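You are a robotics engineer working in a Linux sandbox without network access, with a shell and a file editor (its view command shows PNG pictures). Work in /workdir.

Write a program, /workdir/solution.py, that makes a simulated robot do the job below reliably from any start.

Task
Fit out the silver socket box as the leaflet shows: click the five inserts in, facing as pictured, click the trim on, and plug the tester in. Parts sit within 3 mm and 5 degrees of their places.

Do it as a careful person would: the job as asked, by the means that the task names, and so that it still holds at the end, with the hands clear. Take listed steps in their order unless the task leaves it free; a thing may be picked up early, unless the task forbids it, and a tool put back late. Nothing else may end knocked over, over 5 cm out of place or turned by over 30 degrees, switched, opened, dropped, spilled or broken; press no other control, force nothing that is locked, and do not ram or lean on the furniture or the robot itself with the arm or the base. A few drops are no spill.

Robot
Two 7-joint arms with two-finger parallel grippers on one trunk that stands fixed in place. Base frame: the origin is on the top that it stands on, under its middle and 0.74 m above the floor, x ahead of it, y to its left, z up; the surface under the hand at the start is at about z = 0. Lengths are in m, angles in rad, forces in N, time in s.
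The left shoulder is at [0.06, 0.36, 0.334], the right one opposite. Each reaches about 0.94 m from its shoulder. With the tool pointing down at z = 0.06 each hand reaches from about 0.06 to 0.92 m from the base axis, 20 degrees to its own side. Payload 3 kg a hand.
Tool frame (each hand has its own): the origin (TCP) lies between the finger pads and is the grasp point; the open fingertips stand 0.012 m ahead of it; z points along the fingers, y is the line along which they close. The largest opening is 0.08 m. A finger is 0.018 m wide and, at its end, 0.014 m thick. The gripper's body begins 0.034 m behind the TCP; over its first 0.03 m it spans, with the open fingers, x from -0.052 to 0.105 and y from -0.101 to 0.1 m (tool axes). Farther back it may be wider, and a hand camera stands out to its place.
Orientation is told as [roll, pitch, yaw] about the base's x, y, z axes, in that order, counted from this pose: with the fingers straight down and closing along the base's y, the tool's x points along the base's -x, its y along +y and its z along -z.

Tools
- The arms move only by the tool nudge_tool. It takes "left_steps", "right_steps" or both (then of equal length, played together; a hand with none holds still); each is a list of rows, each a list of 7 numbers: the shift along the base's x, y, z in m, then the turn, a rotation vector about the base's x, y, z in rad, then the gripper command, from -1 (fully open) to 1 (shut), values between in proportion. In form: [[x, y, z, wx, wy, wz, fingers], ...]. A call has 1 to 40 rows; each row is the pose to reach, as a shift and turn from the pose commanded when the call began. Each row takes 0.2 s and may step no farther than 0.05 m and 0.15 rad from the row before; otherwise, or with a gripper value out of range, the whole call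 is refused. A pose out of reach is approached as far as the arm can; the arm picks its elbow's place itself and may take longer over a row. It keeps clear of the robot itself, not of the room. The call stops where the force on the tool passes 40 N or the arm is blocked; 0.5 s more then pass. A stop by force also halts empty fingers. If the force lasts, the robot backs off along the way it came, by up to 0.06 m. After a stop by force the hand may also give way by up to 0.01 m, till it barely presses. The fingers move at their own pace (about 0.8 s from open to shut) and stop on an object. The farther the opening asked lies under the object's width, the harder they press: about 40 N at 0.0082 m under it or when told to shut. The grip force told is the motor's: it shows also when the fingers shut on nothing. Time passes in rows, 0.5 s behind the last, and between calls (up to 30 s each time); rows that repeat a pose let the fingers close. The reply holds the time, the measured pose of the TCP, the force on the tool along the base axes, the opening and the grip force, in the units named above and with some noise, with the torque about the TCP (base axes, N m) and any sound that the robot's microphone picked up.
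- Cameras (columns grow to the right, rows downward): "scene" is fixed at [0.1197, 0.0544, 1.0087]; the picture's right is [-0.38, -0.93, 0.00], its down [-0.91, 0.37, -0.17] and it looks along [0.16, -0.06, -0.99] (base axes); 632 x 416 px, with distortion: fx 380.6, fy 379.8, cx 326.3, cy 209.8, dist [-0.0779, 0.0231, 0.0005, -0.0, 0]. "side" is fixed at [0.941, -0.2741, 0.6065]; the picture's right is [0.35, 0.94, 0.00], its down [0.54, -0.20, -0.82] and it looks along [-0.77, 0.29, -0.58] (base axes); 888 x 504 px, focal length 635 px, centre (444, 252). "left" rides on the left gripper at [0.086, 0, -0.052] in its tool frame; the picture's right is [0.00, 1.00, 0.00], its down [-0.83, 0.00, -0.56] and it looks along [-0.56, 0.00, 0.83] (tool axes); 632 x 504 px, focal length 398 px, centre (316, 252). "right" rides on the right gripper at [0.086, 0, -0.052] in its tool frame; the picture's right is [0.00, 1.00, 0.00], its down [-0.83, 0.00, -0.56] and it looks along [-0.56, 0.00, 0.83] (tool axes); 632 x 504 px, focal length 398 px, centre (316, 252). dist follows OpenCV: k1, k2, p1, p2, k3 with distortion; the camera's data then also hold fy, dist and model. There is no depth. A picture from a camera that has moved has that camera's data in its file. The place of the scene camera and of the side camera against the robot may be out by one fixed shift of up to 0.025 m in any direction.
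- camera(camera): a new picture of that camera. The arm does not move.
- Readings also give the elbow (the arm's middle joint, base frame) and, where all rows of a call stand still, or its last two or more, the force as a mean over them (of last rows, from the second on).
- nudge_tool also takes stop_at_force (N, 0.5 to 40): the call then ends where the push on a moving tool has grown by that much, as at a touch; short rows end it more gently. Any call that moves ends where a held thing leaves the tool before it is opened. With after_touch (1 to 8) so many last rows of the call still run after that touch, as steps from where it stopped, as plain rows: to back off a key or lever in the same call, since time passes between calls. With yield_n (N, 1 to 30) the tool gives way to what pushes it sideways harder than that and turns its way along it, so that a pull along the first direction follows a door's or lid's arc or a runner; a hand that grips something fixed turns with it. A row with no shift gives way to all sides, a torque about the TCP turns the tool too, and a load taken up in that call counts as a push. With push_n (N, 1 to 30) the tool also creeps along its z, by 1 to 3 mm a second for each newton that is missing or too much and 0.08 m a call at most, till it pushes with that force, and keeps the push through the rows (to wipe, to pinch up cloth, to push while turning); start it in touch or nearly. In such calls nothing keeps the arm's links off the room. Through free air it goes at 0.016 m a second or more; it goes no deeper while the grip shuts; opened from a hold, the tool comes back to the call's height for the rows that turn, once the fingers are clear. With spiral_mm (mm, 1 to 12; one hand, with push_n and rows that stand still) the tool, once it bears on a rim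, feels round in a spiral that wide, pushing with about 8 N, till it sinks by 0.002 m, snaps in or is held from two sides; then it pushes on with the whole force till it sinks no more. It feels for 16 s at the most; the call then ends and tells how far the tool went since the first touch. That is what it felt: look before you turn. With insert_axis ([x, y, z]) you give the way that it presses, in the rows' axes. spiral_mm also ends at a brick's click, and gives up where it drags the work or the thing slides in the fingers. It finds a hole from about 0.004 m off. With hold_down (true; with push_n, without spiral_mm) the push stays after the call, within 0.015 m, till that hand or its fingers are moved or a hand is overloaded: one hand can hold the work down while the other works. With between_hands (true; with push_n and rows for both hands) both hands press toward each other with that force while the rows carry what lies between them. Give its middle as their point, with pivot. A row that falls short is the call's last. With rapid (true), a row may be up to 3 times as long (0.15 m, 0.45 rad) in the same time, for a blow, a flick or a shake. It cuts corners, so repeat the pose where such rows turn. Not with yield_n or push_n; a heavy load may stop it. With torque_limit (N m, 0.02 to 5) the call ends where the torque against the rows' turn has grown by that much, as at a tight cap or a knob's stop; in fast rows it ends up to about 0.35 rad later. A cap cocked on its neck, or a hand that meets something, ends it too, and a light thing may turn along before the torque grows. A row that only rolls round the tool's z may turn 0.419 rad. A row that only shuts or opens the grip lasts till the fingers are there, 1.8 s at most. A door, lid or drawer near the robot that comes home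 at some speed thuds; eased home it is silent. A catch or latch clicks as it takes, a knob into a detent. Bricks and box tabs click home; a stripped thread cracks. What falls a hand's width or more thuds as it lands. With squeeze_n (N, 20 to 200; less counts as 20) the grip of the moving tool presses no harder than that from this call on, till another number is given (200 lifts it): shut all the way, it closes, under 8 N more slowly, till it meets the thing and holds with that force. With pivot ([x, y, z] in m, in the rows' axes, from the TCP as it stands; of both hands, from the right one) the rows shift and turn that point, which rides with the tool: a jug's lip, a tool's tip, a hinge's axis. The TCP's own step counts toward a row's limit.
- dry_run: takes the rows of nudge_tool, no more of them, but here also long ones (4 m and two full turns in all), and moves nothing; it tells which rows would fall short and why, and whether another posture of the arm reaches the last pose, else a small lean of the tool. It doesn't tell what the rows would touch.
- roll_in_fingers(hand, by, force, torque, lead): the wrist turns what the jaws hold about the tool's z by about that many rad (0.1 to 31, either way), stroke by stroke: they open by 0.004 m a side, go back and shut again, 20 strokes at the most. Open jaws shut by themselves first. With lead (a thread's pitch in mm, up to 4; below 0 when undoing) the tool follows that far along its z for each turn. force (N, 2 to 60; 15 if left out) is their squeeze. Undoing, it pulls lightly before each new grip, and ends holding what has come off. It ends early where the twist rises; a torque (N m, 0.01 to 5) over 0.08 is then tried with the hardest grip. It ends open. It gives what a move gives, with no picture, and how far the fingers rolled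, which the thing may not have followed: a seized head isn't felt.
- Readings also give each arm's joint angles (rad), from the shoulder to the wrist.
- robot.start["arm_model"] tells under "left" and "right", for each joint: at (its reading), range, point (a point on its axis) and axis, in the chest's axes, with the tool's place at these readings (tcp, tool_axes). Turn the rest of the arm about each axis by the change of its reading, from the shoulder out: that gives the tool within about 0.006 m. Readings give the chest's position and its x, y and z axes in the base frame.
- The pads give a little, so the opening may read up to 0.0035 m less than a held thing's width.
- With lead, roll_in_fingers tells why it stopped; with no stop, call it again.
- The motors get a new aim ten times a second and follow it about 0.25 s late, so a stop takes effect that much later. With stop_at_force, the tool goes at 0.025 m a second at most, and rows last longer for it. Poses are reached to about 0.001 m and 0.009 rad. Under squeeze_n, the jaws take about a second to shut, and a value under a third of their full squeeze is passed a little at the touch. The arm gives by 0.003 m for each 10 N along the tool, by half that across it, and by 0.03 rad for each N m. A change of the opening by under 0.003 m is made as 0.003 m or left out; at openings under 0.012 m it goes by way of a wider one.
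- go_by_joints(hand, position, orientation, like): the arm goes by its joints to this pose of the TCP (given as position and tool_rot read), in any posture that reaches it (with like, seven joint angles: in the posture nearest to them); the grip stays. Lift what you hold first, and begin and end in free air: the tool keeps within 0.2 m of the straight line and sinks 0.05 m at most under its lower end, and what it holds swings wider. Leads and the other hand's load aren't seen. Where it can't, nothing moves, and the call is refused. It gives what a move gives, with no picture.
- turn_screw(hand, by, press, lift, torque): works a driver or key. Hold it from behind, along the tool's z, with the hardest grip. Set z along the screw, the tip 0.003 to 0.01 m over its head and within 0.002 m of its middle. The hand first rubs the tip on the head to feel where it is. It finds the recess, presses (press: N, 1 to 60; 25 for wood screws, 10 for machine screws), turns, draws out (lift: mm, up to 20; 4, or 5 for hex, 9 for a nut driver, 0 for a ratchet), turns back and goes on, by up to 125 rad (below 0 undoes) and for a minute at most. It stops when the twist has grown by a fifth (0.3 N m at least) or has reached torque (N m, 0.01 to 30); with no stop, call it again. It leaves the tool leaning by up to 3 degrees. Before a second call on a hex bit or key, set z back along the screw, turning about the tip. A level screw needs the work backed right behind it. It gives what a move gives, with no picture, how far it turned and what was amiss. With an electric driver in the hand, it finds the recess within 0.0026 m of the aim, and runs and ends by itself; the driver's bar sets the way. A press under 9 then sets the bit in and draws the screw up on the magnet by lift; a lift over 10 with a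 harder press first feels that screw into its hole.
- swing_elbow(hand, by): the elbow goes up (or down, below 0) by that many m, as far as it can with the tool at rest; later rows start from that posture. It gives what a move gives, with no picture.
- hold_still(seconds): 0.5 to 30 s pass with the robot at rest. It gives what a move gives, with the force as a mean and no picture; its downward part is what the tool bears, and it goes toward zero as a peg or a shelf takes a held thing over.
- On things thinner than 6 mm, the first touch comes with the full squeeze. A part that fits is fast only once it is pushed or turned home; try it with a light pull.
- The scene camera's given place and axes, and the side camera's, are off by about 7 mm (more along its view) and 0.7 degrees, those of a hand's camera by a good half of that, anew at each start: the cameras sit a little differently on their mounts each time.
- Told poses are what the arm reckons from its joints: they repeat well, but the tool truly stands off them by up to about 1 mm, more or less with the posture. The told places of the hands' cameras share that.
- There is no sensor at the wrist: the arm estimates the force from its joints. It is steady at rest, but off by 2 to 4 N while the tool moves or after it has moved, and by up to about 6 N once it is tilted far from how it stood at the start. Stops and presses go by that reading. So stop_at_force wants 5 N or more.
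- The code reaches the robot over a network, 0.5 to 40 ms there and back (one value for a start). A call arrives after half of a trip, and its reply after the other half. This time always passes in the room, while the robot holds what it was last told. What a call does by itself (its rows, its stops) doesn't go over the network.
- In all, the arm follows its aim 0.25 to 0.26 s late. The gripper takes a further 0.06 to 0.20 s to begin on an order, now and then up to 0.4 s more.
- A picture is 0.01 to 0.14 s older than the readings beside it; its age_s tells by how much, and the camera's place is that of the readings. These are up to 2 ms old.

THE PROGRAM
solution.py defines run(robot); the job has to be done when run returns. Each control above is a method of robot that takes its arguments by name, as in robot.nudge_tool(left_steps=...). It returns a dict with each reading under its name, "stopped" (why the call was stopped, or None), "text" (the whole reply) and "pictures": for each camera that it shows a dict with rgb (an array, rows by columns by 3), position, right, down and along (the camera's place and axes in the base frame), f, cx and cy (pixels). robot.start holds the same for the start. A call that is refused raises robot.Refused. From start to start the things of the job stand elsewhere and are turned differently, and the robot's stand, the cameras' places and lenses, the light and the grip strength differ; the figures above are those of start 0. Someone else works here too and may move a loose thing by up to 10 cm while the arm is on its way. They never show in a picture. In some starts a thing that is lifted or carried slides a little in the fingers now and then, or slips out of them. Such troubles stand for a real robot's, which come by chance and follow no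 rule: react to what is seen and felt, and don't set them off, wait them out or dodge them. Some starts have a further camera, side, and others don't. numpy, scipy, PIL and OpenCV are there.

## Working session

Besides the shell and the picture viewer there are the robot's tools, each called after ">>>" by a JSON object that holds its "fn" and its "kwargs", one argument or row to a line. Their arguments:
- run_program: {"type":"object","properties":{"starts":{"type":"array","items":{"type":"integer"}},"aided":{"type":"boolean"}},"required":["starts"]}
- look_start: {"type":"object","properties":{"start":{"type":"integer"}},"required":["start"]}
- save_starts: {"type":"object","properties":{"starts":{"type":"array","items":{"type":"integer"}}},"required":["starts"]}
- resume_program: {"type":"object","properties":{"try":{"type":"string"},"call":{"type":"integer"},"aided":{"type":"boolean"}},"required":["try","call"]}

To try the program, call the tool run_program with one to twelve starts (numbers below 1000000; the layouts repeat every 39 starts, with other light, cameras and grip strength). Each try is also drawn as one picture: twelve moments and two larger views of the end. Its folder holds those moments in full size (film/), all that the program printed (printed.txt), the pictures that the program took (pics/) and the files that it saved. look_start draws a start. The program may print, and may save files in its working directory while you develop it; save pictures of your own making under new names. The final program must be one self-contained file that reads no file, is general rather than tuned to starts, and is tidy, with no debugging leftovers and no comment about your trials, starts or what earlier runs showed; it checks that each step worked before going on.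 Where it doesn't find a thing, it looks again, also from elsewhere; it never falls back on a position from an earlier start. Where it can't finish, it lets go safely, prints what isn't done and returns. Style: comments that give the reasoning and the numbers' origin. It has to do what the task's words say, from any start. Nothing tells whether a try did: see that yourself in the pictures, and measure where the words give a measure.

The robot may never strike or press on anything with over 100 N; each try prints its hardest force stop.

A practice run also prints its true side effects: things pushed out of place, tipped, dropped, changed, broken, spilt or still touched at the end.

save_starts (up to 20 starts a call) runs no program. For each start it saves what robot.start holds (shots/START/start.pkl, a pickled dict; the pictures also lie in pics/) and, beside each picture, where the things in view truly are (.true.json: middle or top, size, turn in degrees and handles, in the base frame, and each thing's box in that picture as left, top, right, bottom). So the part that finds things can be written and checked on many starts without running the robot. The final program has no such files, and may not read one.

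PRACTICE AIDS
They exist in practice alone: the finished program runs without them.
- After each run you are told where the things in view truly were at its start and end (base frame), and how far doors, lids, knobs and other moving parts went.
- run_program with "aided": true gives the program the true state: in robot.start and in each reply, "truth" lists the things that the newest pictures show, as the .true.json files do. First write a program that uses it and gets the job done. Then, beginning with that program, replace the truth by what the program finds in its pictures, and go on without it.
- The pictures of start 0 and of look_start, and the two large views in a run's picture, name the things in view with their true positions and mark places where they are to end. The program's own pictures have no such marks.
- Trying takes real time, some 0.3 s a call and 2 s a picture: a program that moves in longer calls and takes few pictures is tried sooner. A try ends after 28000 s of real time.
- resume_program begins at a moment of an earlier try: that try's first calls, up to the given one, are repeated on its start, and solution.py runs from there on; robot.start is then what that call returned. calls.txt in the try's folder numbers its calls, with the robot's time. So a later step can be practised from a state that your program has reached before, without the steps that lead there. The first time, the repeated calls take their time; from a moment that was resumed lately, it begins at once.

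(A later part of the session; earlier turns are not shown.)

```bash
cd /workdir && sed -n 201,500p dev/parts/g_job.py
```

```text
                    raise Trouble("it is nowhere to be seen")
                if self.entered(name):
                    self.press(name, clicks)
                    self.fitted.append(name)
                    return
                self.transfer(self.approach(self.choose(name, barred)))
                barred.clear()
            except Trouble as trouble:
                print(f"{name}: {trouble}")
                troubles[str(trouble)] += 1
                if troubles[str(trouble)] > 6:
                    break
        raise Trouble(f"the {name} could not be fitted")

    def entered(self, name, height=None):
        """Whether the part stands in its seat the right way round, at most that much proud."""
        pose = self.bench.poses[name]
        for goal in self.planner.seats(name):
            step = offset(goal.pose, pose)
            if (np.hypot(*step[:2]) < 3 * MM and np.linalg.norm(step[3:]) < 5 * DEG
                    and step[2] < (height or DEPTH[name] - 1.5 * MM)):
                return True
        return False

    def choose(self, name, barred):
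        """Plan the next move. Its grip is barred, so that another is tried should it fail."""
        now = {hand: self.body.joints(hand) for hand in HANDS}
        plan = (self.planner.next_move(name, now, barred)
                or self.planner.make_room(name, now, barred))
        if plan is None:
            barred.clear()
            self.lose(name)
            raise Trouble("no way to take it")
        barred.append((plan.hand, self.bench.poses[plan.name] @ plan.grip.hold))
        return plan

    def approach(self, plan):
        """Stand off the part and make sure that the plan still holds."""
        bench, name, pose = self.bench, plan.name, self.bench.poses[plan.name]
        self.travel(plan.hand, plan.posture)
        self.body.set_gap(plan.hand, OPEN)
        self.glance(plan.hand, name)
        if self.lost or not near(pose, bench.poses[name], 6 * MM, 6 * DEG):
            raise Trouble("things do not lie as they did")
        grip = next(self.planner.takeable(name, bench.poses[name], [plan.grip], SCANT), None)
        if grip is None:
            raise Trouble("the fingers have less room than it seemed")
        return plan._replace(grip=grip)

    def transfer(self, plan):
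        """One move of a part in one grip. If it fails on the way, the part goes back."""
        body, poses = self.body, self.bench.poses
        name, hand, grip, trail = plan.name, plan.hand, plan.grip, []
        try:
            self.straddle(hand, poses[name] @ grip.hold, grip)
            grip = self.between_pads(name, hand, grip)[0]
            if not near(grip.hold, plan.grip.hold, 5 * MM, 8 * DEG):
                raise Trouble("it does not lie as it did")
            ends = [self.end(name, grip, plan.goal)]
            task = hand, name, grip, body.tool(hand), body.joints(hand), ends
            way = self.planner.carry(*task, AMPLE) or self.planner.carry(*task, SCANT)
            if way is None:
                raise Trouble("no way to carry it")
            self.close(hand, grip)
            self.haul(hand, grip, way[2], trail)
            grip = (self.insert if plan.goal.slack else self.put_down)(name, hand, grip, plan.goal)
            proud = offset(plan.goal.pose @ grip.hold, body.tool(hand))[2]
            poses[name] = shifted(plan.goal.pose, proud * Z * bool(plan.goal.slack))
        except Trouble:
            if self.holds(hand, grip):
                body.move(hand, trail[:0:-1], 0.02)
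            if self.holds(hand, grip):
                body.move(hand, trail[:1], 0.003, stop_at_force=8)
            if trail:
                poses[name] = body.tool(hand) @ inverse(grip.hold)
            self.lose(name)
            raise
        finally:
            self.let_go(hand, grip)

    def holds(self, hand, grip):
        """The pads give by up to 3.5 mm. In a crooked grip a block may twist to its least width."""
        least = (35 * MM if grip.crooked else grip.width) - 4 * MM
        return self.body.asked_gap[hand] == 0 and least < self.body.gap(hand) < grip.width + 2 * MM

    def straddle(self, hand, take, grip):
        body = self.body
        body.set_gap(hand, grip.opening)
        if not (body.move(hand, [backed(take, 0.035)], 0.005, stop_at_force=10)
                and body.move(hand, [take], 0.003, stop_at_force=8)):
            raise Trouble("the fingers did not get round it")

    def close(self, hand, grip):
        self.body.set_gap(hand, 0)
        if not self.holds(hand, grip):
            raise Trouble("the fingers did not close on it")

    def check_held(self, hand, grip):
        if not self.holds(hand, grip):
            raise Trouble("it left the fingers")

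    def between_pads(self, name, hand, grip):
        """The grip as a new picture shows it, since parts slide in the fingers; and the picture."""
        view = self.body.picture(hand)
        others = Solids(self.bench.things(name)).near(view.tool[:3, 3], 0.1).cuboids
        shape, pose = HELD[name], view.tool @ inverse(grip.hold)
        may_swing = self.holds(hand, grip) or shape.lean(pose) > 3 * DEG
        fit = find_held(view, shape, grip.hold, others, may_swing)
        if fit.score > 0.35:
            return grip._replace(hold=inverse(fit.pose) @ view.tool), view
        if Solids(others).hide(transform(pose, shape.patches["point"]), view.eye).mean() > 0.4:
            return grip, view       # something stands between it and the camera
        raise Trouble("it cannot be made out between the fingers")

    def haul(self, hand, grip, path, trail):
        """Carry along the path, and add to the trail as much of it as was gone."""
        for _ in range(3):
            rest = path[len(trail):]
            arrived = self.body.move(hand, rest, 0.02)
            misses = [np.linalg.norm(offset(self.body.tool(hand), pose) * PACES) for pose in rest]
            trail += list(rest[:len(rest) if arrived else np.argmin(misses)])
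            self.check_held(hand, grip)
            if arrived:
                return
            if self.body.reading["stopped"]:
                break
        raise Trouble("the arm did not get there")

    def end(self, name, grip, goal):
        ends = self.planner.ends(name, grip, [goal], SCANT)
        if not ends:
            raise Trouble("held like this it cannot be let go")
        return ends[0]

    def box_in(self, view, guess, name, pose):
        """The box as it shows in the same picture as a part in that pose, so that errors cancel."""
        around = self.bench.things(name, "box", *INSERTS[:len(self.fitted)])
        around += SHAPES[name].placed(pose, MM)
        shape = fitted_box(len(self.fitted))
        return refine([view], shape, guess, around, FIXED, doubt=3.5 * MM).pose

    def put_down(self, name, hand, grip, goal):
        """Lower the held part until it stands. Gives the grip as last seen."""
        body = self.body
        seen = grip if grip.crooked else self.between_pads(name, hand, grip)[0]
        if self.planner.ends(name, seen, [goal], SCANT):
            grip = seen
        release = self.end(name, grip, goal)[2]
        if body.move(hand, [shifted(release, 0.03 * Z)], 0.005, stop_at_force=8):
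            body.move(hand, [release], 0.002, stop_at_force=6)
        self.check_held(hand, grip)
        if not near(body.tool(hand), release, 0.01, 3 * DEG):
            raise Trouble("it could not be set down")
        return grip

    def insert(self, name, hand, grip, goal):
        """Lower the held part into its seat until it can be let go. Gives the grip as last seen."""
        body, box = self.body, self.bench.poses["box"]
        seat = inverse(box) @ goal.pose
        for _ in range(3):
            for _ in range(2):
                grip, view = self.between_pads(name, hand, grip)
                box = self.box_in(view, box, name, view.tool @ inverse(grip.hold))
                release = self.end(name, grip, goal)[2][2, 3]
                mouth = shifted(box @ seat @ grip.hold, DEPTH[name] * Z)
                poised = shifted(mouth, 3 * MM * Z)
                if not near(body.tool(hand), poised, 1.5 * MM, DEG):
                    body.move(hand, [poised], 4 * MM, stop_at_force=8)
                self.check_held(hand, grip)
            body.settle(hand, poised, transform(inverse(grip.hold), LEADING[name]))
            if self.ease_in(hand, grip, release, mouth[2, 3] - max(DEPTH[name] / 4, 3.5 * MM)):
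                return grip
            body.move(hand, [shifted(body.tool(hand), 0.015 * Z)], 0.005)
            self.check_held(hand, grip)
        raise Trouble("it does not enter its seat")

    def ease_in(self, hand, grip, release, guided):
        """Lower the tool toward the release height; whether it got down to the guided height."""
        body = self.body
        aim = body.tool(hand)[:3, 3]
        for tries in range(3):
            if tries:
                # Seats have only 0.5 mm of play, but their bevels push the hand the right way.
                shift = (body.tool(hand)[:3, 3] - aim) * [1, 1, 0]
                body.wiggle(hand, shift)
                aim = aim + shift
            self.check_held(hand, grip)
            body.lower(hand, release, 10)
            self.check_held(hand, grip)
            if body.tool(hand)[2, 3] < guided:
                return True
        return False

    def let_go(self, hand, grip):
        body = self.body
        if body.asked_gap[hand] == 0:
            body.set_gap(hand, min(max(body.gap(hand), grip.width) + 8 * MM, OPEN))
        body.withdraw(hand, 0.06)

    def press(self, name, clicks):
        """Push a part home that has entered its seat, and see that it is.

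        It is pushed in the grip: under flat fingertips the arm would hit the stop hard when the
        clips let it in."""
        body, bench, seat = self.body, self.bench, self.bench.seat(name)
        choices = pushing_grips(name)
        above = 0.06 + max(bench.poses[name][2, 3] - seat[2, 3], 0)
        hand = self.stand_at([seat @ grip.hold for grip in choices], back=above)
        grip = min(choices, key=lambda g: np.linalg.norm(offset(body.tool(hand), seat @ g.hold)))
        home = self.check_seated(name, body.picture(hand), DEPTH[name] - 1.5 * MM) @ grip.hold
        # Before it clicks, a part rests at least 1 mm proud.
        take = shifted(home, max(bench.poses[name][2, 3] - seat[2, 3], MM) * Z)
        try:
            self.straddle(hand, take, grip)
            self.close(hand, grip)
            # Push fits take up to 25 N, and the reading may be 4 N off.
            self.push(hand, home, 31)
            if body.clicks == clicks:
                if name == "tester":
                    body.rock(hand)
                self.push(hand, home, 36)
            if body.clicks == clicks:
                self.try_pull(hand)
                self.push(hand, home, 36)
        except Trouble:
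            self.lose(name)
            raise
        finally:
            self.let_go(hand, grip)
        distance, yaws = 0.17, range(0, 360, 45)
        if name == "trim":      # it shows whole only along its length
            distance, yaws = 0.24, (90, -90, 60, -60, 30, -30)
        self.check_seated(name, self.look_at(seat[:3, 3], distance, yaws, 30), 2 * MM)
        bench.poses[name] = seat

    def push(self, hand, home, force):
        """Bear down slowly up to the force; arm and pads give by up to 5 mm for each 10 N."""
        body = self.body
        way = body.tool(hand)[2, 3] - home[2, 3] + force * 0.5 * MM
        limit = body.force(hand)[2] + force
        for rows in np.array_split(np.full(int(way / (0.5 * MM)), -0.5 * MM), int(way / 0.02) + 1):
            growth = float(np.clip(limit - body.force(hand)[2], 5, force))
            if not body.rows(hand, np.outer(rows.cumsum(), UP), stop_at_force=growth):
                return
        raise Trouble("nothing bore up against the push")

    def try_pull(self, hand):
        """Take the weight off the part, then pull lightly: a loose one comes along."""
        body = self.body
        for _ in range(3):
            body.rows(hand, [body.force(hand)[2] * 0.25 * MM * UP])
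        height = body.tool(hand)[2, 3]
        body.rows(hand, np.outer(np.arange(1, 13), 0.5 * MM * UP), stop_at_force=7)
        if body.tool(hand)[2, 3] > height + 4 * MM:
            body.lower(hand, height, 10)
            raise Trouble("it has not clicked in")

    def check_seated(self, name, view, height):
        """See that a part is in its seat, at most that much proud. Gives the seat as seen."""
        bench, box = self.bench, self.bench.poses["box"]
        drift = self.box_in(view, box, name, bench.poses[name]) @ inverse(box)
        view.place(inverse(drift) @ view.told)
        guesses = bench.seat(name), bench.poses[name]
        fit = find_seated(view, SHAPES[name], guesses, bench.things(name))
        bench.poses[name] = fit.pose
        if fit.score < 0.4 or not self.entered(name, height):
            self.lose(name)
            raise Trouble("it does not sit in its place")
        return drift @ bench.seat(name)


def run(robot):
    fitter = Fitter(robot)
    try:
        fitter.fold()
        fitter.survey()
        for name in PARTS:
            fitter.fit(name)
    except Trouble as trouble:
        print(f"Stopped: {trouble}.")
    for hand in HANDS:
        try:
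            fitter.park(hand)
        except Trouble as trouble:
            print(f"Not parked: {trouble}.")
    missing = [name for name in PARTS if name not in fitter.fitted]
    print("Not fitted: " + ", ".join(missing) if missing else "All parts are fitted.")
```

```bash
cd /workdir && cat dev/parts/d_arm.py; sed -n 1,200p dev/parts/e_plan.py
```

```text
# -------------------------------------------------------------------------------------- arms

def balls(points, radius):
    points = np.reshape(points, (-1, 3))
    return np.c_[points, np.full(len(points), radius)]


# As spheres: the gripper's body (0.2 m across, from 0.034 m behind the TCP), its camera, the
# camera's strut, and the block that stands out by 0.052 m on the other side.
PALM = np.vstack([
    balls(grid([-8, 8], np.linspace(-90, 90, 11), [-48]), 15),
    balls(grid([0], np.linspace(-76, 76, 7), [-70, -92]), 30),
    balls((92, 0, -61), 22),
    balls(np.linspace((72, 0, -75), (36, 0, -95), 4), 10),
    balls(grid([-46], [-12, 0, 12], [-45, -59, -73]), 8.5)]) * MM


def finger_balls(gap):
    """Fingers are 18 mm wide, end 12 mm past the TCP 14 mm thick, and flare toward the palm."""
    one = np.vstack([balls(grid([-5.5, 0, 5.5], [3.5, 10.5], [8.5, 2, -4.5]), 4),
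                     balls(grid([-5, 5], [13], [-13]), 6.5),
                     balls(grid([-5, 5], [19], [-23, -31]), 7)]) * MM
    one[:, 1] += gap / 2
    return np.vstack([one, one * [1, -1, 1, 1]])


def hand_balls(gap):
    return np.vstack([PALM, finger_balls(gap)])


def clearance(solids, poses, spheres):
    """Least distance to the solids of spheres that ride on each of the poses."""
    return (solids.distance(transform(poses, spheres[:, :3])) - spheres[:, 3]).min(-1)


class Arm:
    """Kinematics and bulk of one arm. Methods take stacks of postures (n x 7)."""

    def __init__(self, model, chest):
        self.zero = np.array(model["at"])
        self.low, self.high = np.array(model["range"]).T
        self.points = transform(chest, np.array(model["point"]))
        self.axes = unit(np.array(model["axis"]) @ chest[:3, :3].T)
        self.tool = chest @ pose_at(model["tcp"],
                                    turn(turn_vector(np.array(model["tool_axes"]).T)))
        self.twists = np.zeros((7, 4, 4))
        self.twists[:, :3, :3] = np.cross(np.eye(3), self.axes[:, None])
        self.twists[:, :3, 3] = np.cross(self.points, self.axes)
        self.shoulder = shoulder = self.points[1]
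        upper, elbow, wrist, flange = self.points[[2, 3, 4, 6]]
        # The links of this kind of arm are tubes of about 0.06 m radius; the forearm runs out
        # into a thinner bar 0.08 m to one side of the wrist, mirrored between the two arms.
        forearm = self.axes[4] * np.sign(self.axes[4] @ (wrist - elbow))
        back, aside = -self.tool[:3, 2], -np.sign(shoulder[1]) * self.axes[5]
        parts = [
            (0, 0.065, [shoulder + s * self.axes[1] for s in (-0.065, 0, 0.065)]),
            (0, 0.065, [shoulder - 0.07 * Z]),
            (0, 0.048, [shoulder - s * Z for s in (0.13, 0.17, 0.21, 0.25)]),
            (1, 0.065, [shoulder + s * (upper - shoulder) for s in (0.3, 0.5, 0.7, 0.9)]),
            (2, 0.062, [elbow + s * self.axes[3] for s in (-0.055, 0, 0.055)]),
            (4, 0.06, [wrist - s * forearm for s in (0.32, 0.26, 0.2)]),
            (4, 0.036, [wrist - s * forearm + 0.075 * aside for s in (0.16, 0.11, 0.06)]),
            (4, 0.05, [wrist + s * aside for s in (0, 0.04, 0.08)]),
            (5, 0.048, [flange + s * back for s in (0.03, 0.07, 0.11, 0.15)])]
        self.link = np.array([link for link, _, points in parts for _ in points])
        self.spheres = np.vstack([balls(points, radius) for _, radius, points in parts])

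    def frames(self, q):
        angle = (q - self.zero)[..., None, None]
        frames = (np.eye(4) + np.sin(angle) * self.twists
                  + (1 - np.cos(angle)) * (self.twists @ self.twists))
        for j in range(1, 7):
            frames[..., j, :, :] = frames[..., j - 1, :, :] @ frames[..., j, :, :]
        return frames

    def pose(self, q):
        return self.frames(q)[..., 6, :, :] @ self.tool

    def centres(self, q):
        frames = self.frames(q)[..., self.link, :, :]
        return transform(frames, self.spheres[:, None, :3])[..., 0, :]

    def room(self, q):
        """The angle left to the nearest joint stop."""
        return np.minimum(q - self.low, self.high - q).min(-1)

    def _linearise(self, q, goals):
        frames = self.frames(q)
        tool = frames[:, 6] @ self.tool
        axes = (frames[..., :3, :3] @ self.axes[..., None])[..., 0]
        levers = tool[:, None, :3, 3] - transform(frames, self.points[:, None])[..., 0, :]
        columns = np.concatenate([np.cross(axes, levers), axes], -1)
        jacobian = columns.swapaxes(1, 2)
        error = np.c_[goals[:, :3, 3] - tool[:, :3, 3],
                      turn_vector(goals[:, :3, :3] @ tool[:, :3, :3].swapaxes(1, 2))]
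        return jacobian, columns @ np.linalg.inv(jacobian @ columns + 1e-4 * np.eye(6)), error

    def solve(self, seeds, goals):
        """Postures for the goals, eased off the joint stops, and which of them get there."""
        q = seeds.copy()
        for round_ in range(36):
            jacobian, solver, error = self._linearise(q, goals)
            ease = (np.clip(q, self.low + 0.3, self.high - 0.3) - q)[..., None] * (round_ < 30)
            step = (ease + solver @ (error[..., None] - jacobian @ ease))[..., 0]
            step /= np.maximum(1, np.abs(step).max(1, keepdims=True) / 0.4)
            q = np.clip(q + step, self.low, self.high)
        return q, np.abs(error).max(1) < MM

    def follow(self, q, paths, strict):
        """Postures along tool paths (n x k poses), and which paths can be followed.

        Like nudge_tool, it moves the joints by as little as it can. Near a singular posture they
        race all the same, which a strict test allows less than a lenient one."""
        q, postures, good = np.broadcast_to(q, (len(paths), 7)), [], np.ones(len(paths), bool)
        for goals in paths.swapaxes(0, 1):
            before = q
            for _ in range(2):
                _, solver, error = self._linearise(q, goals)
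                q = q + np.clip((solver @ error[..., None])[..., 0], -0.5, 0.5)
            good &= (np.abs(error).max(1) < 0.03) & (self.room(q) > 0)
            good &= np.abs(q - before).max(1) < (0.45 if strict else 0.75)
            postures.append(q)
        return np.stack(postures, 1), good


def looking(target, distance, yaw=0.0, slant=0.0):
    """The tool pose whose camera looks at the target, slant away from straight down."""
    axes = turn(yaw * Z) @ turn((np.arccos(CAMERA_ALONG[2]) - slant) * Y) @ DOWN
    return pose_at(target - axes @ (CAMERA_AT + distance * CAMERA_ALONG), axes)


# ---------------------------------------------------------------------------------- planning

# A grip's hold is the tool's pose in the part's axes.
Grip = namedtuple("Grip", "hold width opening cost crooked", defaults=[False])
Goal = namedtuple("Goal", "pose slack cost")            # slack: how far above it one may let go
Plan = namedtuple("Plan", "name hand grip goal posture")    # posture: standing off the part
Stance = namedtuple("Stance", "cost hand index posture there")  # postures: standing off, and there
AMPLE = 0.01            # the room that a plan must leave, so that small surprises do not upset it
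SCANT = 0.002           # the room that is enough once the hand is there
PACES = np.array([1, 1, 1, 0.25, 0.25, 0.25])           # a radian takes as long as 0.25 m
STAND_OFF = 0.075       # the camera's axis crosses the fingers' this far ahead of the TCP
CARRY_FLOOR = 0.068     # carried things pass 18 mm over the fitted box, and no higher than that
ROUTE_STEPS = 30
SHY = 0.03              # the robot refuses to bring its links closer together than this
PARK = np.array([0, -0.8, 0, 2.5, 0, 1.44, 0])          # folded, the hand high over its own side
# Postures to start solving from: elbow up, leaning and lying to either side, wrist either way.
SEEDS = np.array([[*arm, roll] for roll in (-2, 0.5) for arm in (
    (0.7, 0, 0, 2.4, 0, 0.8), (0.2, 0.2, 0.6, 2.4, 0, 0.8), (0.2, -0.5, 0.9, 2.7, 0.8, 0.7),
    (-0.2, -1.3, 1.6, 2.7, 1.5, 1.3), (1.4, -0.5, -0.9, 2.7, -0.8, 0.7),
    (1.8, -1.3, -1.6, 2.7, -1.5, 1.3), (0.6, 0.7, 1.0, 2.0, -0.7, 1.0))])


class Bench:
    """Where things are, and the room that they take."""

    def __init__(self, shoulders):
        self.poses, self.leaflet, self.rest = {}, None, None
        base = np.eye(4)
        # The robot's own trunk: the camera pole with its round foot and plate, and the arms' feet.
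        self.trunk = [(pose_at(axes=turn(a * DEG * Z)), (-0.043, -0.018, 0), (0.043, 0.018, 0.09))
                      for a in (0, 45, 90, 135)]
        pole = pose_at(0.1 * Z, turn(-10 * DEG * Y))
        self.trunk += [(base, (-0.11, -0.025, 0.088), (0.074, 0.025, 0.108)),
                       (pole, (-0.02, -0.017, 0), (0.02, 0.017, 1))]
        for shoulder in shoulders:
            foot = pose_at(shoulder * [1, 1, 0])
            self.trunk += [(foot, (-0.155, -0.1, 0), (0.03, 0.1, 0.025)),
                           (foot, (-0.13, -0.065, 0), (0.07, 0.065, 0.14)),
                           (foot, (-0.055, -0.055, 0), (0.055, 0.055, 0.2))]
        # The robot lets no hand within 0.1 m of an arm's first axis; margins add the last 3 mm.
        self.shunned = [(base, (x, y, 0), (x, y, 0.15), 0.097) for x, y, _ in shoulders]

    def place_box(self, poses):
        """Enter the box at the mean of the poses, flat on the bench."""
        mean = np.mean(poses, axis=0)
        heading = np.arctan2(mean[1, 0], mean[0, 0])
        self.poses["box"] = SHAPES["box"].resting(mean[:3, 3], turn(heading * Z))

    def things(self, *without):
        """Cuboids for all that stands on the bench."""
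        cuboids = list(self.trunk)
        for name, pose in self.poses.items():
            if name not in without:
                cuboids += SHAPES[name].placed(pose)
        if "box" in self.poses:
            # The bench ends 0.6 m to either side of the box. Nothing is sought or put beyond.
            cuboids += [(self.poses["box"], (x - 0.2, -0.5, -BOX_TOP), (x + 0.2, 0.5, 0.03))
                        for x in (-0.79, 0.79)]
        if self.leaflet is not None:
            cuboids += [(self.leaflet @ pose_at(axes=LEAN), (-0.21, 0, -0.03), (0.21, 0.3, 0)),
                        (self.leaflet, (-0.15, 0.1, 0), (0.15, 0.195, 0.18))]
        if self.rest is not None:
            cuboids += [(self.rest, (x - 0.003, -0.036, 0), (x + 0.003, 0.036, 0.012))
                        for x in (-0.078, 0.078)]
            cuboids += [(self.rest, (-0.078, -0.008, 0), (0.078, 0.008, 0.005))]
        return cuboids

    def solids(self, *without):
        """The things, the bench top, and the bench's back board and the wall at its left end."""
        # Until the box is found, they are taken to leave the folded arms just enough room.
        x, y = self.poses["box"][:2, 3] if "box" in self.poses else (0.25, -0.13)
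        room = [((-2, -2, -1), (2, 2, 0)), ((x + 0.5, -2, 0), (2, 2, 0.3)),
                ((-2, y + 0.68, 0), (2, 2, 2))]
        return Solids(self.things(*without) + self.shunned + [(np.eye(4), *ends) for ends in room])

    def seat(self, name):
        """Where the leaflet wants a part."""
        if name == "trim":
            place = (0, 0, 4)
        elif name == "tester":
            place = (BAYS[INSERTS.index("white insert")], 0, 8 + 18.5)
        else:
            place = (BAYS[INSERTS.index(name)], 0, -11)
        return self.poses["box"] @ pose_at(np.multiply(place, MM))

    def sockets(self, name):
        """The poses that a part has if it has dropped into a seat, its own or another."""
        if name in INSERTS:
            return [self.seat(other) for other in INSERTS[INSERTS.index(name):]]
        return [self.seat(name)] if name in DEPTH else []

    def free_places(self, name, count=4):
        """Roomy spots of the bench near the part and in easy reach."""
        places = grid(np.arange(0.15, 0.5, 0.02), np.arange(-0.44, 0.45, 0.02), [0.01])
        room = Solids(self.things(name)).distance(places)
        from_shoulder = np.hypot(places[:, 0] - 0.06, np.abs(places[:, 1]) - 0.36)
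        merit = (np.minimum(room, 0.12) + np.minimum(from_shoulder - 0.32, 0)
                 - 0.1 * np.linalg.norm(places - self.poses[name][:3, 3], axis=1))
        chosen = []
        for k in np.argsort(-merit):
            if room[k] > 0.055 and all(np.linalg.norm(places[k] - p) > 0.12 for p in chosen):
                chosen.append(places[k])
        return chosen[:count]


def pinches(name):
    """Each pinch: closing axis, width, cost, and places for the pads' middle, the best first."""
    if name == "trim":
        # The fingertips end 2 mm above the frame's underside, as it is flush with the box's
        # sides. Where there is no room across the frame, its crossbars serve.
        return [(Y, 58, 0, grid((0, 26, -26, 52, -52), [0], [7])),
                (X, 57.6, 2, grid((0, PITCH, -PITCH), (0, 11, -11), [7]))]
    if name == "tester":
        return [(X, 40, 0, grid([0], (0, 8, -8, 12, -12), (2, 9, -7, -12))),
                (Y, 36, 0, grid((0, 9, -9), [0], (2, 9, -7))),
                (Z, 35, 2, grid((0, 9, -9), (13, 16, -13, -16), [0]))]
    along = (0, 11, -11)
    return [(Y, 45, 0, grid(along, [0], (17, 22))), (X, 45, 0.3, grid([0], along, (17, 22))),
            (Y, 40.7, 1, grid(along, [0], (-4, -12))), (X, 40.7, 1, grid([0], along, (-4, -12))),
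            (Z, 38, 3, grid(along, along, [0]))]


def crooked_pinches(name, up):
    """Pinches across a block's upright edges. The block may twist in them, but it stays level."""
    upright = np.eye(3)[np.abs(up).argmax()] * np.sign(up)
    corners = grid(*zip(*SHAPES[name].cuboids[0])) / MM
    corners = np.vstack([corners, -corners])
    top = (corners @ upright).max()
    for angle in (22.5, 45, 67.5, 112.5, 135, 157.5) if name != "trim" else ():
        axis = turn(angle * DEG * upright) @ np.roll(upright, 1)
        middles = grid((0, 6, -6), (top - 4, top - 12)) @ [np.cross(axis, upright), upright]
        yield axis, np.ptp(corners @ axis), 0, middles


def grips(name, pose, crooked):
    """Ways to take a part that lies in this pose."""
    up, leans = pose[2, :3], (0, *range(15, 70, 10), *range(-15, -70, -10))
    if name == "trim":
        up, leans = Z, (0, 15, -15)     # at more, the hand comes too near its ends
    kinds = crooked_pinches(name, up) if crooked else pinches(name)
    for (axis, width, cost, middles), sign, lean in itertools.product(kinds, (1, -1), leans):
        if abs(up @ axis) < 0.72:
            along = turn(lean * DEG * axis) @ unit(axis * (up @ axis) - up)
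            axes = np.c_[np.cross(sign * axis, along), sign * axis, along]
            for middle in middles * MM:
                # The pads' middle is 3 mm ahead of the TCP.
                yield Grip(backed(pose_at(middle, axes), 3 * MM), width * MM, None,
                           cost + min(150 * np.linalg.norm(middle - middles[0] * MM), 2)
                           + 20 * np.linalg.norm(middle[:2]), crooked)


def pushing_grips(name):
    """Upright grips for pushing a part home: the fingertips then end 3 mm over the box."""
    height, width = {"trim": (11, 58), "tester": (10, 36)}.get(name, (26, 45))
    return [Grip(pose_at(height * MM * Z, turn(yaw * Z) @ DOWN), width * MM, (width + 8) * MM, 0)
            for yaw in (0, np.pi)]


def lean_of(tool):
    return np.arccos(np.clip(-tool[..., 2, 2], -1, 1))


def raised(name, tool, hold):
    """The tool moved up or down until the part in it is at carrying height."""
    return shifted(tool, (CARRY_FLOOR - SHAPES[name].bottom(tool @ inverse(hold))) * Z)


def lifts(name, tool, hold):
    """Tool paths to carrying height: straight up or, after the first 10 mm, slanting any way."""
    rise = max(raised(name, tool, hold)[2, 3] - tool[2, 3] - 0.01, 0.005) * Z
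    free = shifted(tool, 0.01 * Z)
    ways = [turn(k * np.pi / 4 * Z) @ X for k in range(8)]
    slants = [0 * X, *(length * way for length in (0.03, 0.08) for way in ways)]
    return np.array([[tool, free, *line(free, np.r_[rise + slant, 0, 0, 0], 5)]
                     for slant in slants])


def routes(start, end, count=ROUTE_STEPS):
    """Tool paths with their costs: turning either way round, on the way or in the open middle."""
    change = end[:3, :3] @ start[:3, :3].T
    heading = np.arctan2(change[1, 0] - change[0, 1], change[0, 0] + change[1, 1])
    tip = turn_vector(turn(-heading * Z) @ change)
    a, b = start[:3, 3], end[:3, 3]
    hub = np.array([0.29, np.clip(b[1], -0.05, 0.05), max(a[2], b[2]) + 0.03 * np.linalg.norm(tip)])
    for yaw in (heading, heading - np.copysign(2 * np.pi, heading)):
        for extra, stops in enumerate(([[*a, 0], [*b, 1]], [[*a, 0], [*hub, 0.5], [*b, 1]],
                                       [[*a, 0], [*hub, 0], [*hub, 1], [*b, 1]])):
            stops = np.array(stops)
            legs = np.diff(stops, axis=0) * PACES[:4] * [1, 1, 1, np.linalg.norm([yaw, *tip])]
            way = np.r_[0, np.cumsum(np.linalg.norm(legs, axis=1) + 1e-9)]
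            at = np.array([np.interp(np.linspace(0, way[-1], count + 1)[1:], way, column)
                           for column in stops.T]).T
            path = np.tile(np.eye(4), (count, 1, 1))
            path[:, :3, :3] = turn(at[:, 3:] * yaw * Z) @ turn(at[:, 3:] * tip) @ start[:3, :3]
            path[:, :3, 3] = at[:, :3]
            yield way[-1] + 0.05 * extra, path


class Planner:
    """Chooses grips, postures and paths for one arm at a time; the other one is parked."""
```

```bash
cd /workdir && sed -n 201,500p dev/parts/e_plan.py
```

```text
    def __init__(self, arms, bench):
        self.arms, self.bench = arms, bench
        self.refused = {hand: [] for hand in HANDS}     # postures that could not be reached
        self.chance = np.random.default_rng(0)

    def spare(self, hand, q, solids):
        """For each posture, the arm's room to the solids, itself, its twin and its joint stops."""
        def body(arm, postures):
            centres = [arm.centres(postures), transform(arm.pose(postures), PALM[::2, :3])]
            return np.concatenate(centres, 1), np.r_[arm.spheres[:, 3], PALM[::2, 3]]

        def apart(a, a_radii, b, b_radii):
            between = np.linalg.norm(a[:, :, None] - b[:, None], axis=-1)
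            return (between - a_radii[:, None] - b_radii).min((1, 2)) - SHY

        arm, flat = self.arms[hand], q.reshape(-1, 7)
        centres, radii = body(arm, flat)
        link = np.r_[arm.link, np.full(len(radii) - len(arm.link), 6)]
        links, outer, inner = (link > 0) & (link < 6), link >= 4, link == 0
        room = np.min([(solids.distance(centres[:, links]) - radii[links]).min(1),
                       apart(centres[:, outer], radii[outer], centres[:, inner], radii[inner]),
                       apart(centres[:, ~inner], radii[~inner],
                             *body(self.arms[HANDS[hand == "left"]], PARK[None])),
                       0.15 * arm.room(flat)], axis=0)
        return room.reshape(q.shape[:-1])

    def strain(self, hand, q):
        """A cost for postures (... x k x 7) that come near a joint stop or lay the elbow low."""
        arm = self.arms[hand]
        return (ramp(arm.room(q).min(-1), 0.25, 0) * 1.5
                + ramp(np.abs(q[..., 1]).max(-1), 0.8, 1.7) * 0.7)

    def stances(self, hand, tools, now, back=0.0):
        """The ways for an arm to reach the tool poses from that far back along the fingers."""
        if not len(tools):
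            return []
        arm, seeds = self.arms[hand], np.vstack([now, SEEDS])
        index = np.repeat(np.arange(len(tools)), len(seeds))
        q, good = arm.solve(np.tile(seeds, (len(tools), 1)), np.array(tools)[index])
        for k in np.flatnonzero(good):
            same = (index[:k] == index[k]) & good[:k]
            good[k] = not (np.abs(q[:k][same] - q[k]).max(1) < 0.3).any()
        q, index = q[good], index[good]
        if not len(q):
            return []
        ways = np.array([[backed(tools[k], d) for d in np.linspace(0, back, 4)] for k in index])
        q, good = arm.follow(q, ways, True)
        for posture in self.refused[hand]:
            good &= np.abs(q[:, -1] - posture).max(1) > 0.2
        room = self.spare(hand, q, self.bench.solids()).min(1)
        cost = (self.strain(hand, q) + ramp(room, 0.025, AMPLE)
                + 0.2 * np.linalg.norm(q[:, -1] - now, axis=1))
        return [Stance(cost[k], hand, index[k], q[k, -1], q[k, 0])
                for k in np.flatnonzero(good & (room > AMPLE))]

    def joint_path(self, hand, start, end, gap):
        """Postures to pass through with an empty hand, or None.

        Two trees of straight legs grow from the ends toward random postures until they meet."""
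        arm, solids, spheres = self.arms[hand], self.bench.solids(), hand_balls(gap)

        def room(q):
            # The hand stays over the bench, where things have been seen, and under the pole's top.
            tool = arm.pose(q)
            return np.c_[self.spare(hand, q, solids), clearance(solids, tool, spheres),
                         tool[:, 0, 3] + 0.06, 0.68 - tool[:, 2, 3]]

        def farthest(a, b):
            q = np.linspace(a, b, int(np.abs(b - a).max() / 0.04) + 2)
            # 25 mm are wanted, but an end that has less can only be left by degrees.
            wanted = (at_ends - 2 * MM + 0.02 * np.abs(q[1:, None] - ends).max(2)[..., None]).min(1)
            return q[np.cumprod((room(q[1:]) >= np.minimum(wanted, 0.025)).all(1)).sum()]

        def grow(tree, target):
            branch = min(tree, key=lambda path: np.linalg.norm(path[-1] - target))
            reached = farthest(branch[-1], target)
            arrived = np.allclose(reached, target)
            tree.append([*branch, reached if arrived else 0.8 * reached + 0.2 * branch[-1]])
            return arrived

        def above(q):
            tool = arm.pose(q)
            shift = 0.3 * (np.array([0.3, 0.1 * SIDE[hand], 0.5]) - tool[:3, 3])
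            return arm.solve(q[None], shifted(tool, shift)[None])[0][0]

        ends = np.array([start, end])
        at_ends, trees = room(ends), ([[start]], [[end]])
        if grow(trees[0], end):
            return [end]
        for k in range(300):
            middle = self.chance.dirichlet((1, 1, 1)) @ np.array([start, end, PARK])
            target = above(ends[k]) if k < 2 else middle + self.chance.normal(0, 0.2 + k / 300, 7)
            grow(trees[k % 2], np.clip(target, arm.low, arm.high))
            if grow(trees[1 - k % 2], trees[k % 2][-1][-1]):
                break
        else:
            return None
        rest, path = trees[0][-1][1:] + trees[1][-1][::-1], [start]
        while rest:
            skip = next(k for k in reversed(range(len(rest)))
                        if not k or np.allclose(farthest(path[-1], rest[k]), rest[k]))
            path, rest = [*path, rest[skip]], rest[skip + 1:]
        return path[1:]

    def passing(self, name, grip, path):
        """Along a tool path, the room of the hand and that of the part in it."""
        shape = SHAPES[name]
        outline = np.vstack([shape.corners(), shape.edges["point"][::3]])
        part = transform(inverse(grip.hold), outline)
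        return np.array([clearance(self.bench.solids(name), path, hand_balls(grip.width)),
                         clearance(Solids(self.bench.things(name)), path, balls(part, 0))])

    def lift(self, hand, name, grip, take, now, margin):
        """The plainest clear path up for a part just taken, and the posture at its end."""
        paths = lifts(name, take, grip.hold)
        sunk = self.passing(name, grip, take)[1] < -3 * MM
        if sunk:
            paths = paths[:1]       # it sits in a seat, which guides it
        q, good = self.arms[hand].follow(now, paths[:, 2::2], margin > SCANT)
        spare = self.spare(hand, q, self.bench.solids(name)).min(1)
        slant = np.linalg.norm(paths[:, -1, :2, 3] - take[:2, 3], axis=1)
        for k in np.argsort(slant - 4 * np.minimum(spare, 0.02)):
            if good[k] and spare[k] > margin:
                room = self.passing(name, grip, paths[k])[:2 - sunk]
                if (room > np.minimum(room[:, :1] - MM, margin)).all():
                    return paths[k], q[k, -1]
        return None, None

    def carry(self, hand, name, grip, take, now, ends, margin):
        """The cheapest way to take a part to one of the ends: cost, goal and tool path, or None."""
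        up, now = self.lift(hand, name, grip, take, now, margin)
        if up is None:
            return None
        options, solids = [], self.bench.solids(name)
        for cost, goal, release in ends:
            over = raised(name, release, grip.hold)
            down = [*line(over, offset(over, release), 2),
                    backed(release, 0.03), backed(release, 0.06)]
            options += [(cost + length, goal, np.array([*route, *down]))
                        for length, route in routes(up[-1], over)]
        costs, goals, paths = zip(*options)
        q, good = self.arms[hand].follow(now, np.array(paths), margin > SCANT)
        costs = costs + self.strain(hand, q)
        for k in sorted(np.flatnonzero(good), key=costs.item):
            if self.spare(hand, q[k], solids).min() > margin:
                room = self.passing(name, grip, paths[k][:ROUTE_STEPS]).min(0)
                if room.min() > max(min(margin + 4 * MM, room[0] - MM, room[-1] - MM), margin / 2):
                    return costs[k], goals[k], np.array([*up, *paths[k][:ROUTE_STEPS]])
        return None

    def takeable(self, name, pose, candidates, margin):
        """Those of the grips that have room, each with the opening that leaves most of it."""
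        around = self.bench.solids(name).near(pose[:3, 3], 0.25)
        beside = Solids(self.bench.things(name)).near(pose[:3, 3], 0.15)
        itself = Solids(SHAPES[name].placed(pose))
        for grip in candidates:
            tool = pose @ grip.hold
            way = np.array([backed(tool, d) for d in (0, 0.01, 0.02, 0.035, 0.05, STAND_OFF)])
            if (lean_of(tool) > 70 * DEG
                    or clearance(itself, way[:3], hand_balls(grip.width + 3 * MM)).min() < 0
                    or clearance(around, way, PALM).min() < margin / 2
                    or clearance(around, tool, finger_balls(grip.width)) < margin / 10):
                continue
            room, opening = max(
                (min(clearance(beside, way, finger_balls(grip.width + 2 * play)).min(), play),
                 grip.width + 2 * play) for play in MM * np.array([2, 3, 5, 8]))
            if room > margin / 6:
                cost = grip.cost + 3 * ramp(room, 5 * MM, MM) + 2 * lean_of(tool) ** 2
                yield grip._replace(opening=opening, cost=cost + lean_of(tool))

    def ends(self, name, grip, goals, margin):
        """For each goal at which the hand can open: a cost, the goal, and the lowest tool pose."""
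        goals = [goal for goal in goals if lean_of(goal.pose @ grip.hold) < 70 * DEG]
        if not goals:
            return []
        solids, rises = self.bench.solids(name), np.unique(np.linspace(0, goals[0].slack, 10))
        tools = np.array([[shifted(goal.pose @ grip.hold, rise * Z) for rise in rises]
                          for goal in goals])
        fingers = np.vstack([finger_balls(grip.width), finger_balls(grip.width + 8 * MM)])
        free = ((clearance(solids, tools, fingers) > margin / 12)
                & (clearance(solids, tools, PALM) > margin / 2))
        return [(goal.cost + 3 * lean_of(row[0]) ** 2 + 20 * rises[k], goal, row[k])
                for goal, row, k, ok in zip(goals, tools, free.argmax(1), free.any(1)) if ok]

    def transfer(self, name, pose, goals, now, barred, crooked=False):
        """A good way to bring a part from its pose to one of the goals in one grip, or None."""
        candidates = sorted(self.takeable(name, pose, grips(name, pose, crooked), AMPLE),
                            key=lambda grip: grip.cost)
        pairs = ((grip, self.ends(name, grip, goals, AMPLE)) for grip in candidates)
        pairs, tried = (pair for pair in pairs if pair[1]), []
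        while batch := list(itertools.islice(pairs, 12)):
            takes, found = [pose @ grip.hold for grip, _ in batch], []
            # Of each grip's ends only the nearest few are played through.
            ends = [sorted(((end[0] + np.linalg.norm(offset(take, end[2]) * PACES), end)
                            for end in some), key=lambda pair: pair[0])[:8]
                    for take, (_, some) in zip(takes, batch)]
            stances = [stance for hand in HANDS
                       for stance in self.stances(hand, takes, now[hand], STAND_OFF)
                       if not any(hand == other and near(takes[stance.index], tool, 0.015, 8 * DEG)
                                  for other, tool in barred)]
            stances.sort(key=lambda s: s.cost + batch[s.index][0].cost + ends[s.index][0][0])
            for cost, hand, k, posture, there in stances:
                alike = sum(hand == h and np.abs(there - q).max() < 0.15 for h, q in tried)
                if alike >= (1 if found else 2):
                    continue
                tried.append((hand, there))
                grip, nearest = batch[k][0], [end for _, end in ends[k]]
                if way := self.carry(hand, name, grip, takes[k], there, nearest, AMPLE):
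                    plan = Plan(name, hand, grip, way[1], posture)
                    found.append((cost + grip.cost + way[0], plan))
                if len(found) == 4:
                    break
            if found:
                return min(found, key=lambda pair: pair[0])[1]
        return None

    def seats(self, name):
        """A part may be let go once its seat guides it; the rest of the way it is pressed."""
        slack = {"trim": 3 * MM, "tester": 6 * MM}.get(name, 18 * MM)
        return [Goal(self.bench.seat(name) @ pose_at(axes=turn(k * np.pi * Z)), slack, 0)
                for k in range(1 + SHAPES[name].twofold)]

    def on_bench(self, name, ups):
        shape, things = SHAPES[name], Solids(self.bench.things(name))
        floor = 2.5 * MM * (name == "trim")     # slanting fingertips may reach below it
        poses = [(shape.resting(place, axes, floor), 0.3 * rank)
                 for rank, place in enumerate(self.bench.free_places(name))
                 for axes in turns_with(ups, 45)]
        return [Goal(pose, 0, cost) for pose, cost in poses
                if things.distance(transform(pose, shape.edges["point"])).min() > 0.015]

    def onward(self, name, pose):
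        """Sets of goals that bring a part on: its seat, or else a more nearly upright rest."""
        if pose[2, 2] >= 0.9 or name not in INSERTS:    # an insert's face has to be seen first
            yield self.seats(name)
        if pose[2, 2] < -0.7:
            yield self.on_bench(name, (Y, -Y) if name == "tester" else FLANKS)
        elif pose[2, 2] < 0.9 and name != "tester":
            yield self.on_bench(name, [Z])
        elif pose[2, 2] < 0.9 and "stand" in self.bench.poses:
            yield [Goal(self.bench.poses["stand"] @ pose_at(0.03 * Z, turn(k * np.pi * Z)), 0, 0)
                   for k in range(2)]

    def aside(self, name, now, barred, helps):
        """A transfer to another spot of the bench, if possible to a pose that helps."""
        pose = self.bench.poses[name]
        goals = self.on_bench(name, [SHAPES[name].nearest_up(pose)])
        for _ in range(12):
            plan = (self.transfer(name, pose, goals, now, barred)
                    or self.transfer(name, pose, goals, now, barred, crooked=True))
            if plan is None or helps(plan.goal.pose):
                break
            goals = [goal for goal in goals if goal is not plan.goal]
        return plan

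    def next_move(self, name, now, barred):
        """The next transfer of a part: onward, or first to where it can be taken better."""
        def advance(pose, bars=()):
            plans = (self.transfer(name, pose, goals, now, bars)
                     for goals in self.onward(name, pose))
            return next((plan for plan in plans if plan), None)

        return advance(self.bench.poses[name], barred) or self.aside(name, now, barred, advance)

    def make_room(self, name, now, barred):
        """For a part that is hemmed in, a transfer that takes one of its loose neighbours away."""
        def frees(changes):
            bench = copy.copy(self.bench)
            bench.poses = {key: pose for key, pose in {**poses, **changes}.items()
                           if pose is not None}
            return Planner(self.arms, bench).next_move(name, now, barred)

        poses, gone = self.bench.poses, {}
        apart = {other: Solids(SHAPES[other].placed(poses[other])).distance(poses[name][:3, 3])
                 for other in PARTS[PARTS.index(name) + 1:] if other in poses}
        for nearest in sorted((other for other in apart if apart[other] < 0.2), key=apart.get):
            gone[nearest] = None
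            for other in reversed(gone) if frees(gone) else ():
                plan = self.aside(other, now, barred, lambda pose: frees({**gone, other: pose}))
                if plan:
                    return plan
        return None
```

```bash
cd /workdir && for d in runs/043_* runs/044_*; do echo "== $d"; cat $d/printed.txt | head -20; done
```

```text
== runs/043_start137
All parts are fitted.
== runs/043_start138
All parts are fitted.
== runs/043_start139
white insert: it left the fingers
black insert: it left the fingers
All parts are fitted.
== runs/043_start140
green insert: no way to carry it
All parts are fitted.
== runs/043_start141
red insert: it left the fingers
green insert: it left the fingers
green insert: no way to carry it
All parts are fitted.
== runs/043_start142
All parts are fitted.
== runs/043_start143
All parts are fitted.
== runs/043_start144
All parts are fitted.
== runs/043_start3900
All parts are fitted.
== runs/043_start3901
red insert: it left the fingers
green insert: it left the fingers
All parts are fitted.
== runs/043_start3902
All parts are fitted.
== runs/043_start3903
All parts are fitted.
== runs/044_start3904
trim: it left the fingers
trim: it left the fingers
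trim: it left the fingers
All parts are fitted.
== runs/044_start3905
red insert: no way to carry it
trim: it does not lie as it did
trim: it does not enter its seat
All parts are fitted.
== runs/044_start3906
blue insert: things do not lie as they did
All parts are fitted.
== runs/044_start3907
All parts are fitted.
== runs/044_start3908
white insert: things do not lie as they did
tester: held like this it cannot be let go
All parts are fitted.
== runs/044_start3909
blue insert: it left the fingers
All parts are fitted.
== runs/044_start3910
All parts are fitted.
== runs/044_start3911
tester: things do not lie as they did
All parts are fitted.
== runs/044_start3912
white insert: things do not lie as they did
All parts are fitted.
== runs/044_start3913
red insert: it left the fingers
blue insert: it cannot be made out between the fingers
trim: it left the fingers
tester: it left the fingers
All parts are fitted.
== runs/044_start3914
All parts are fitted.
== runs/044_start3915
All parts are fitted.
```

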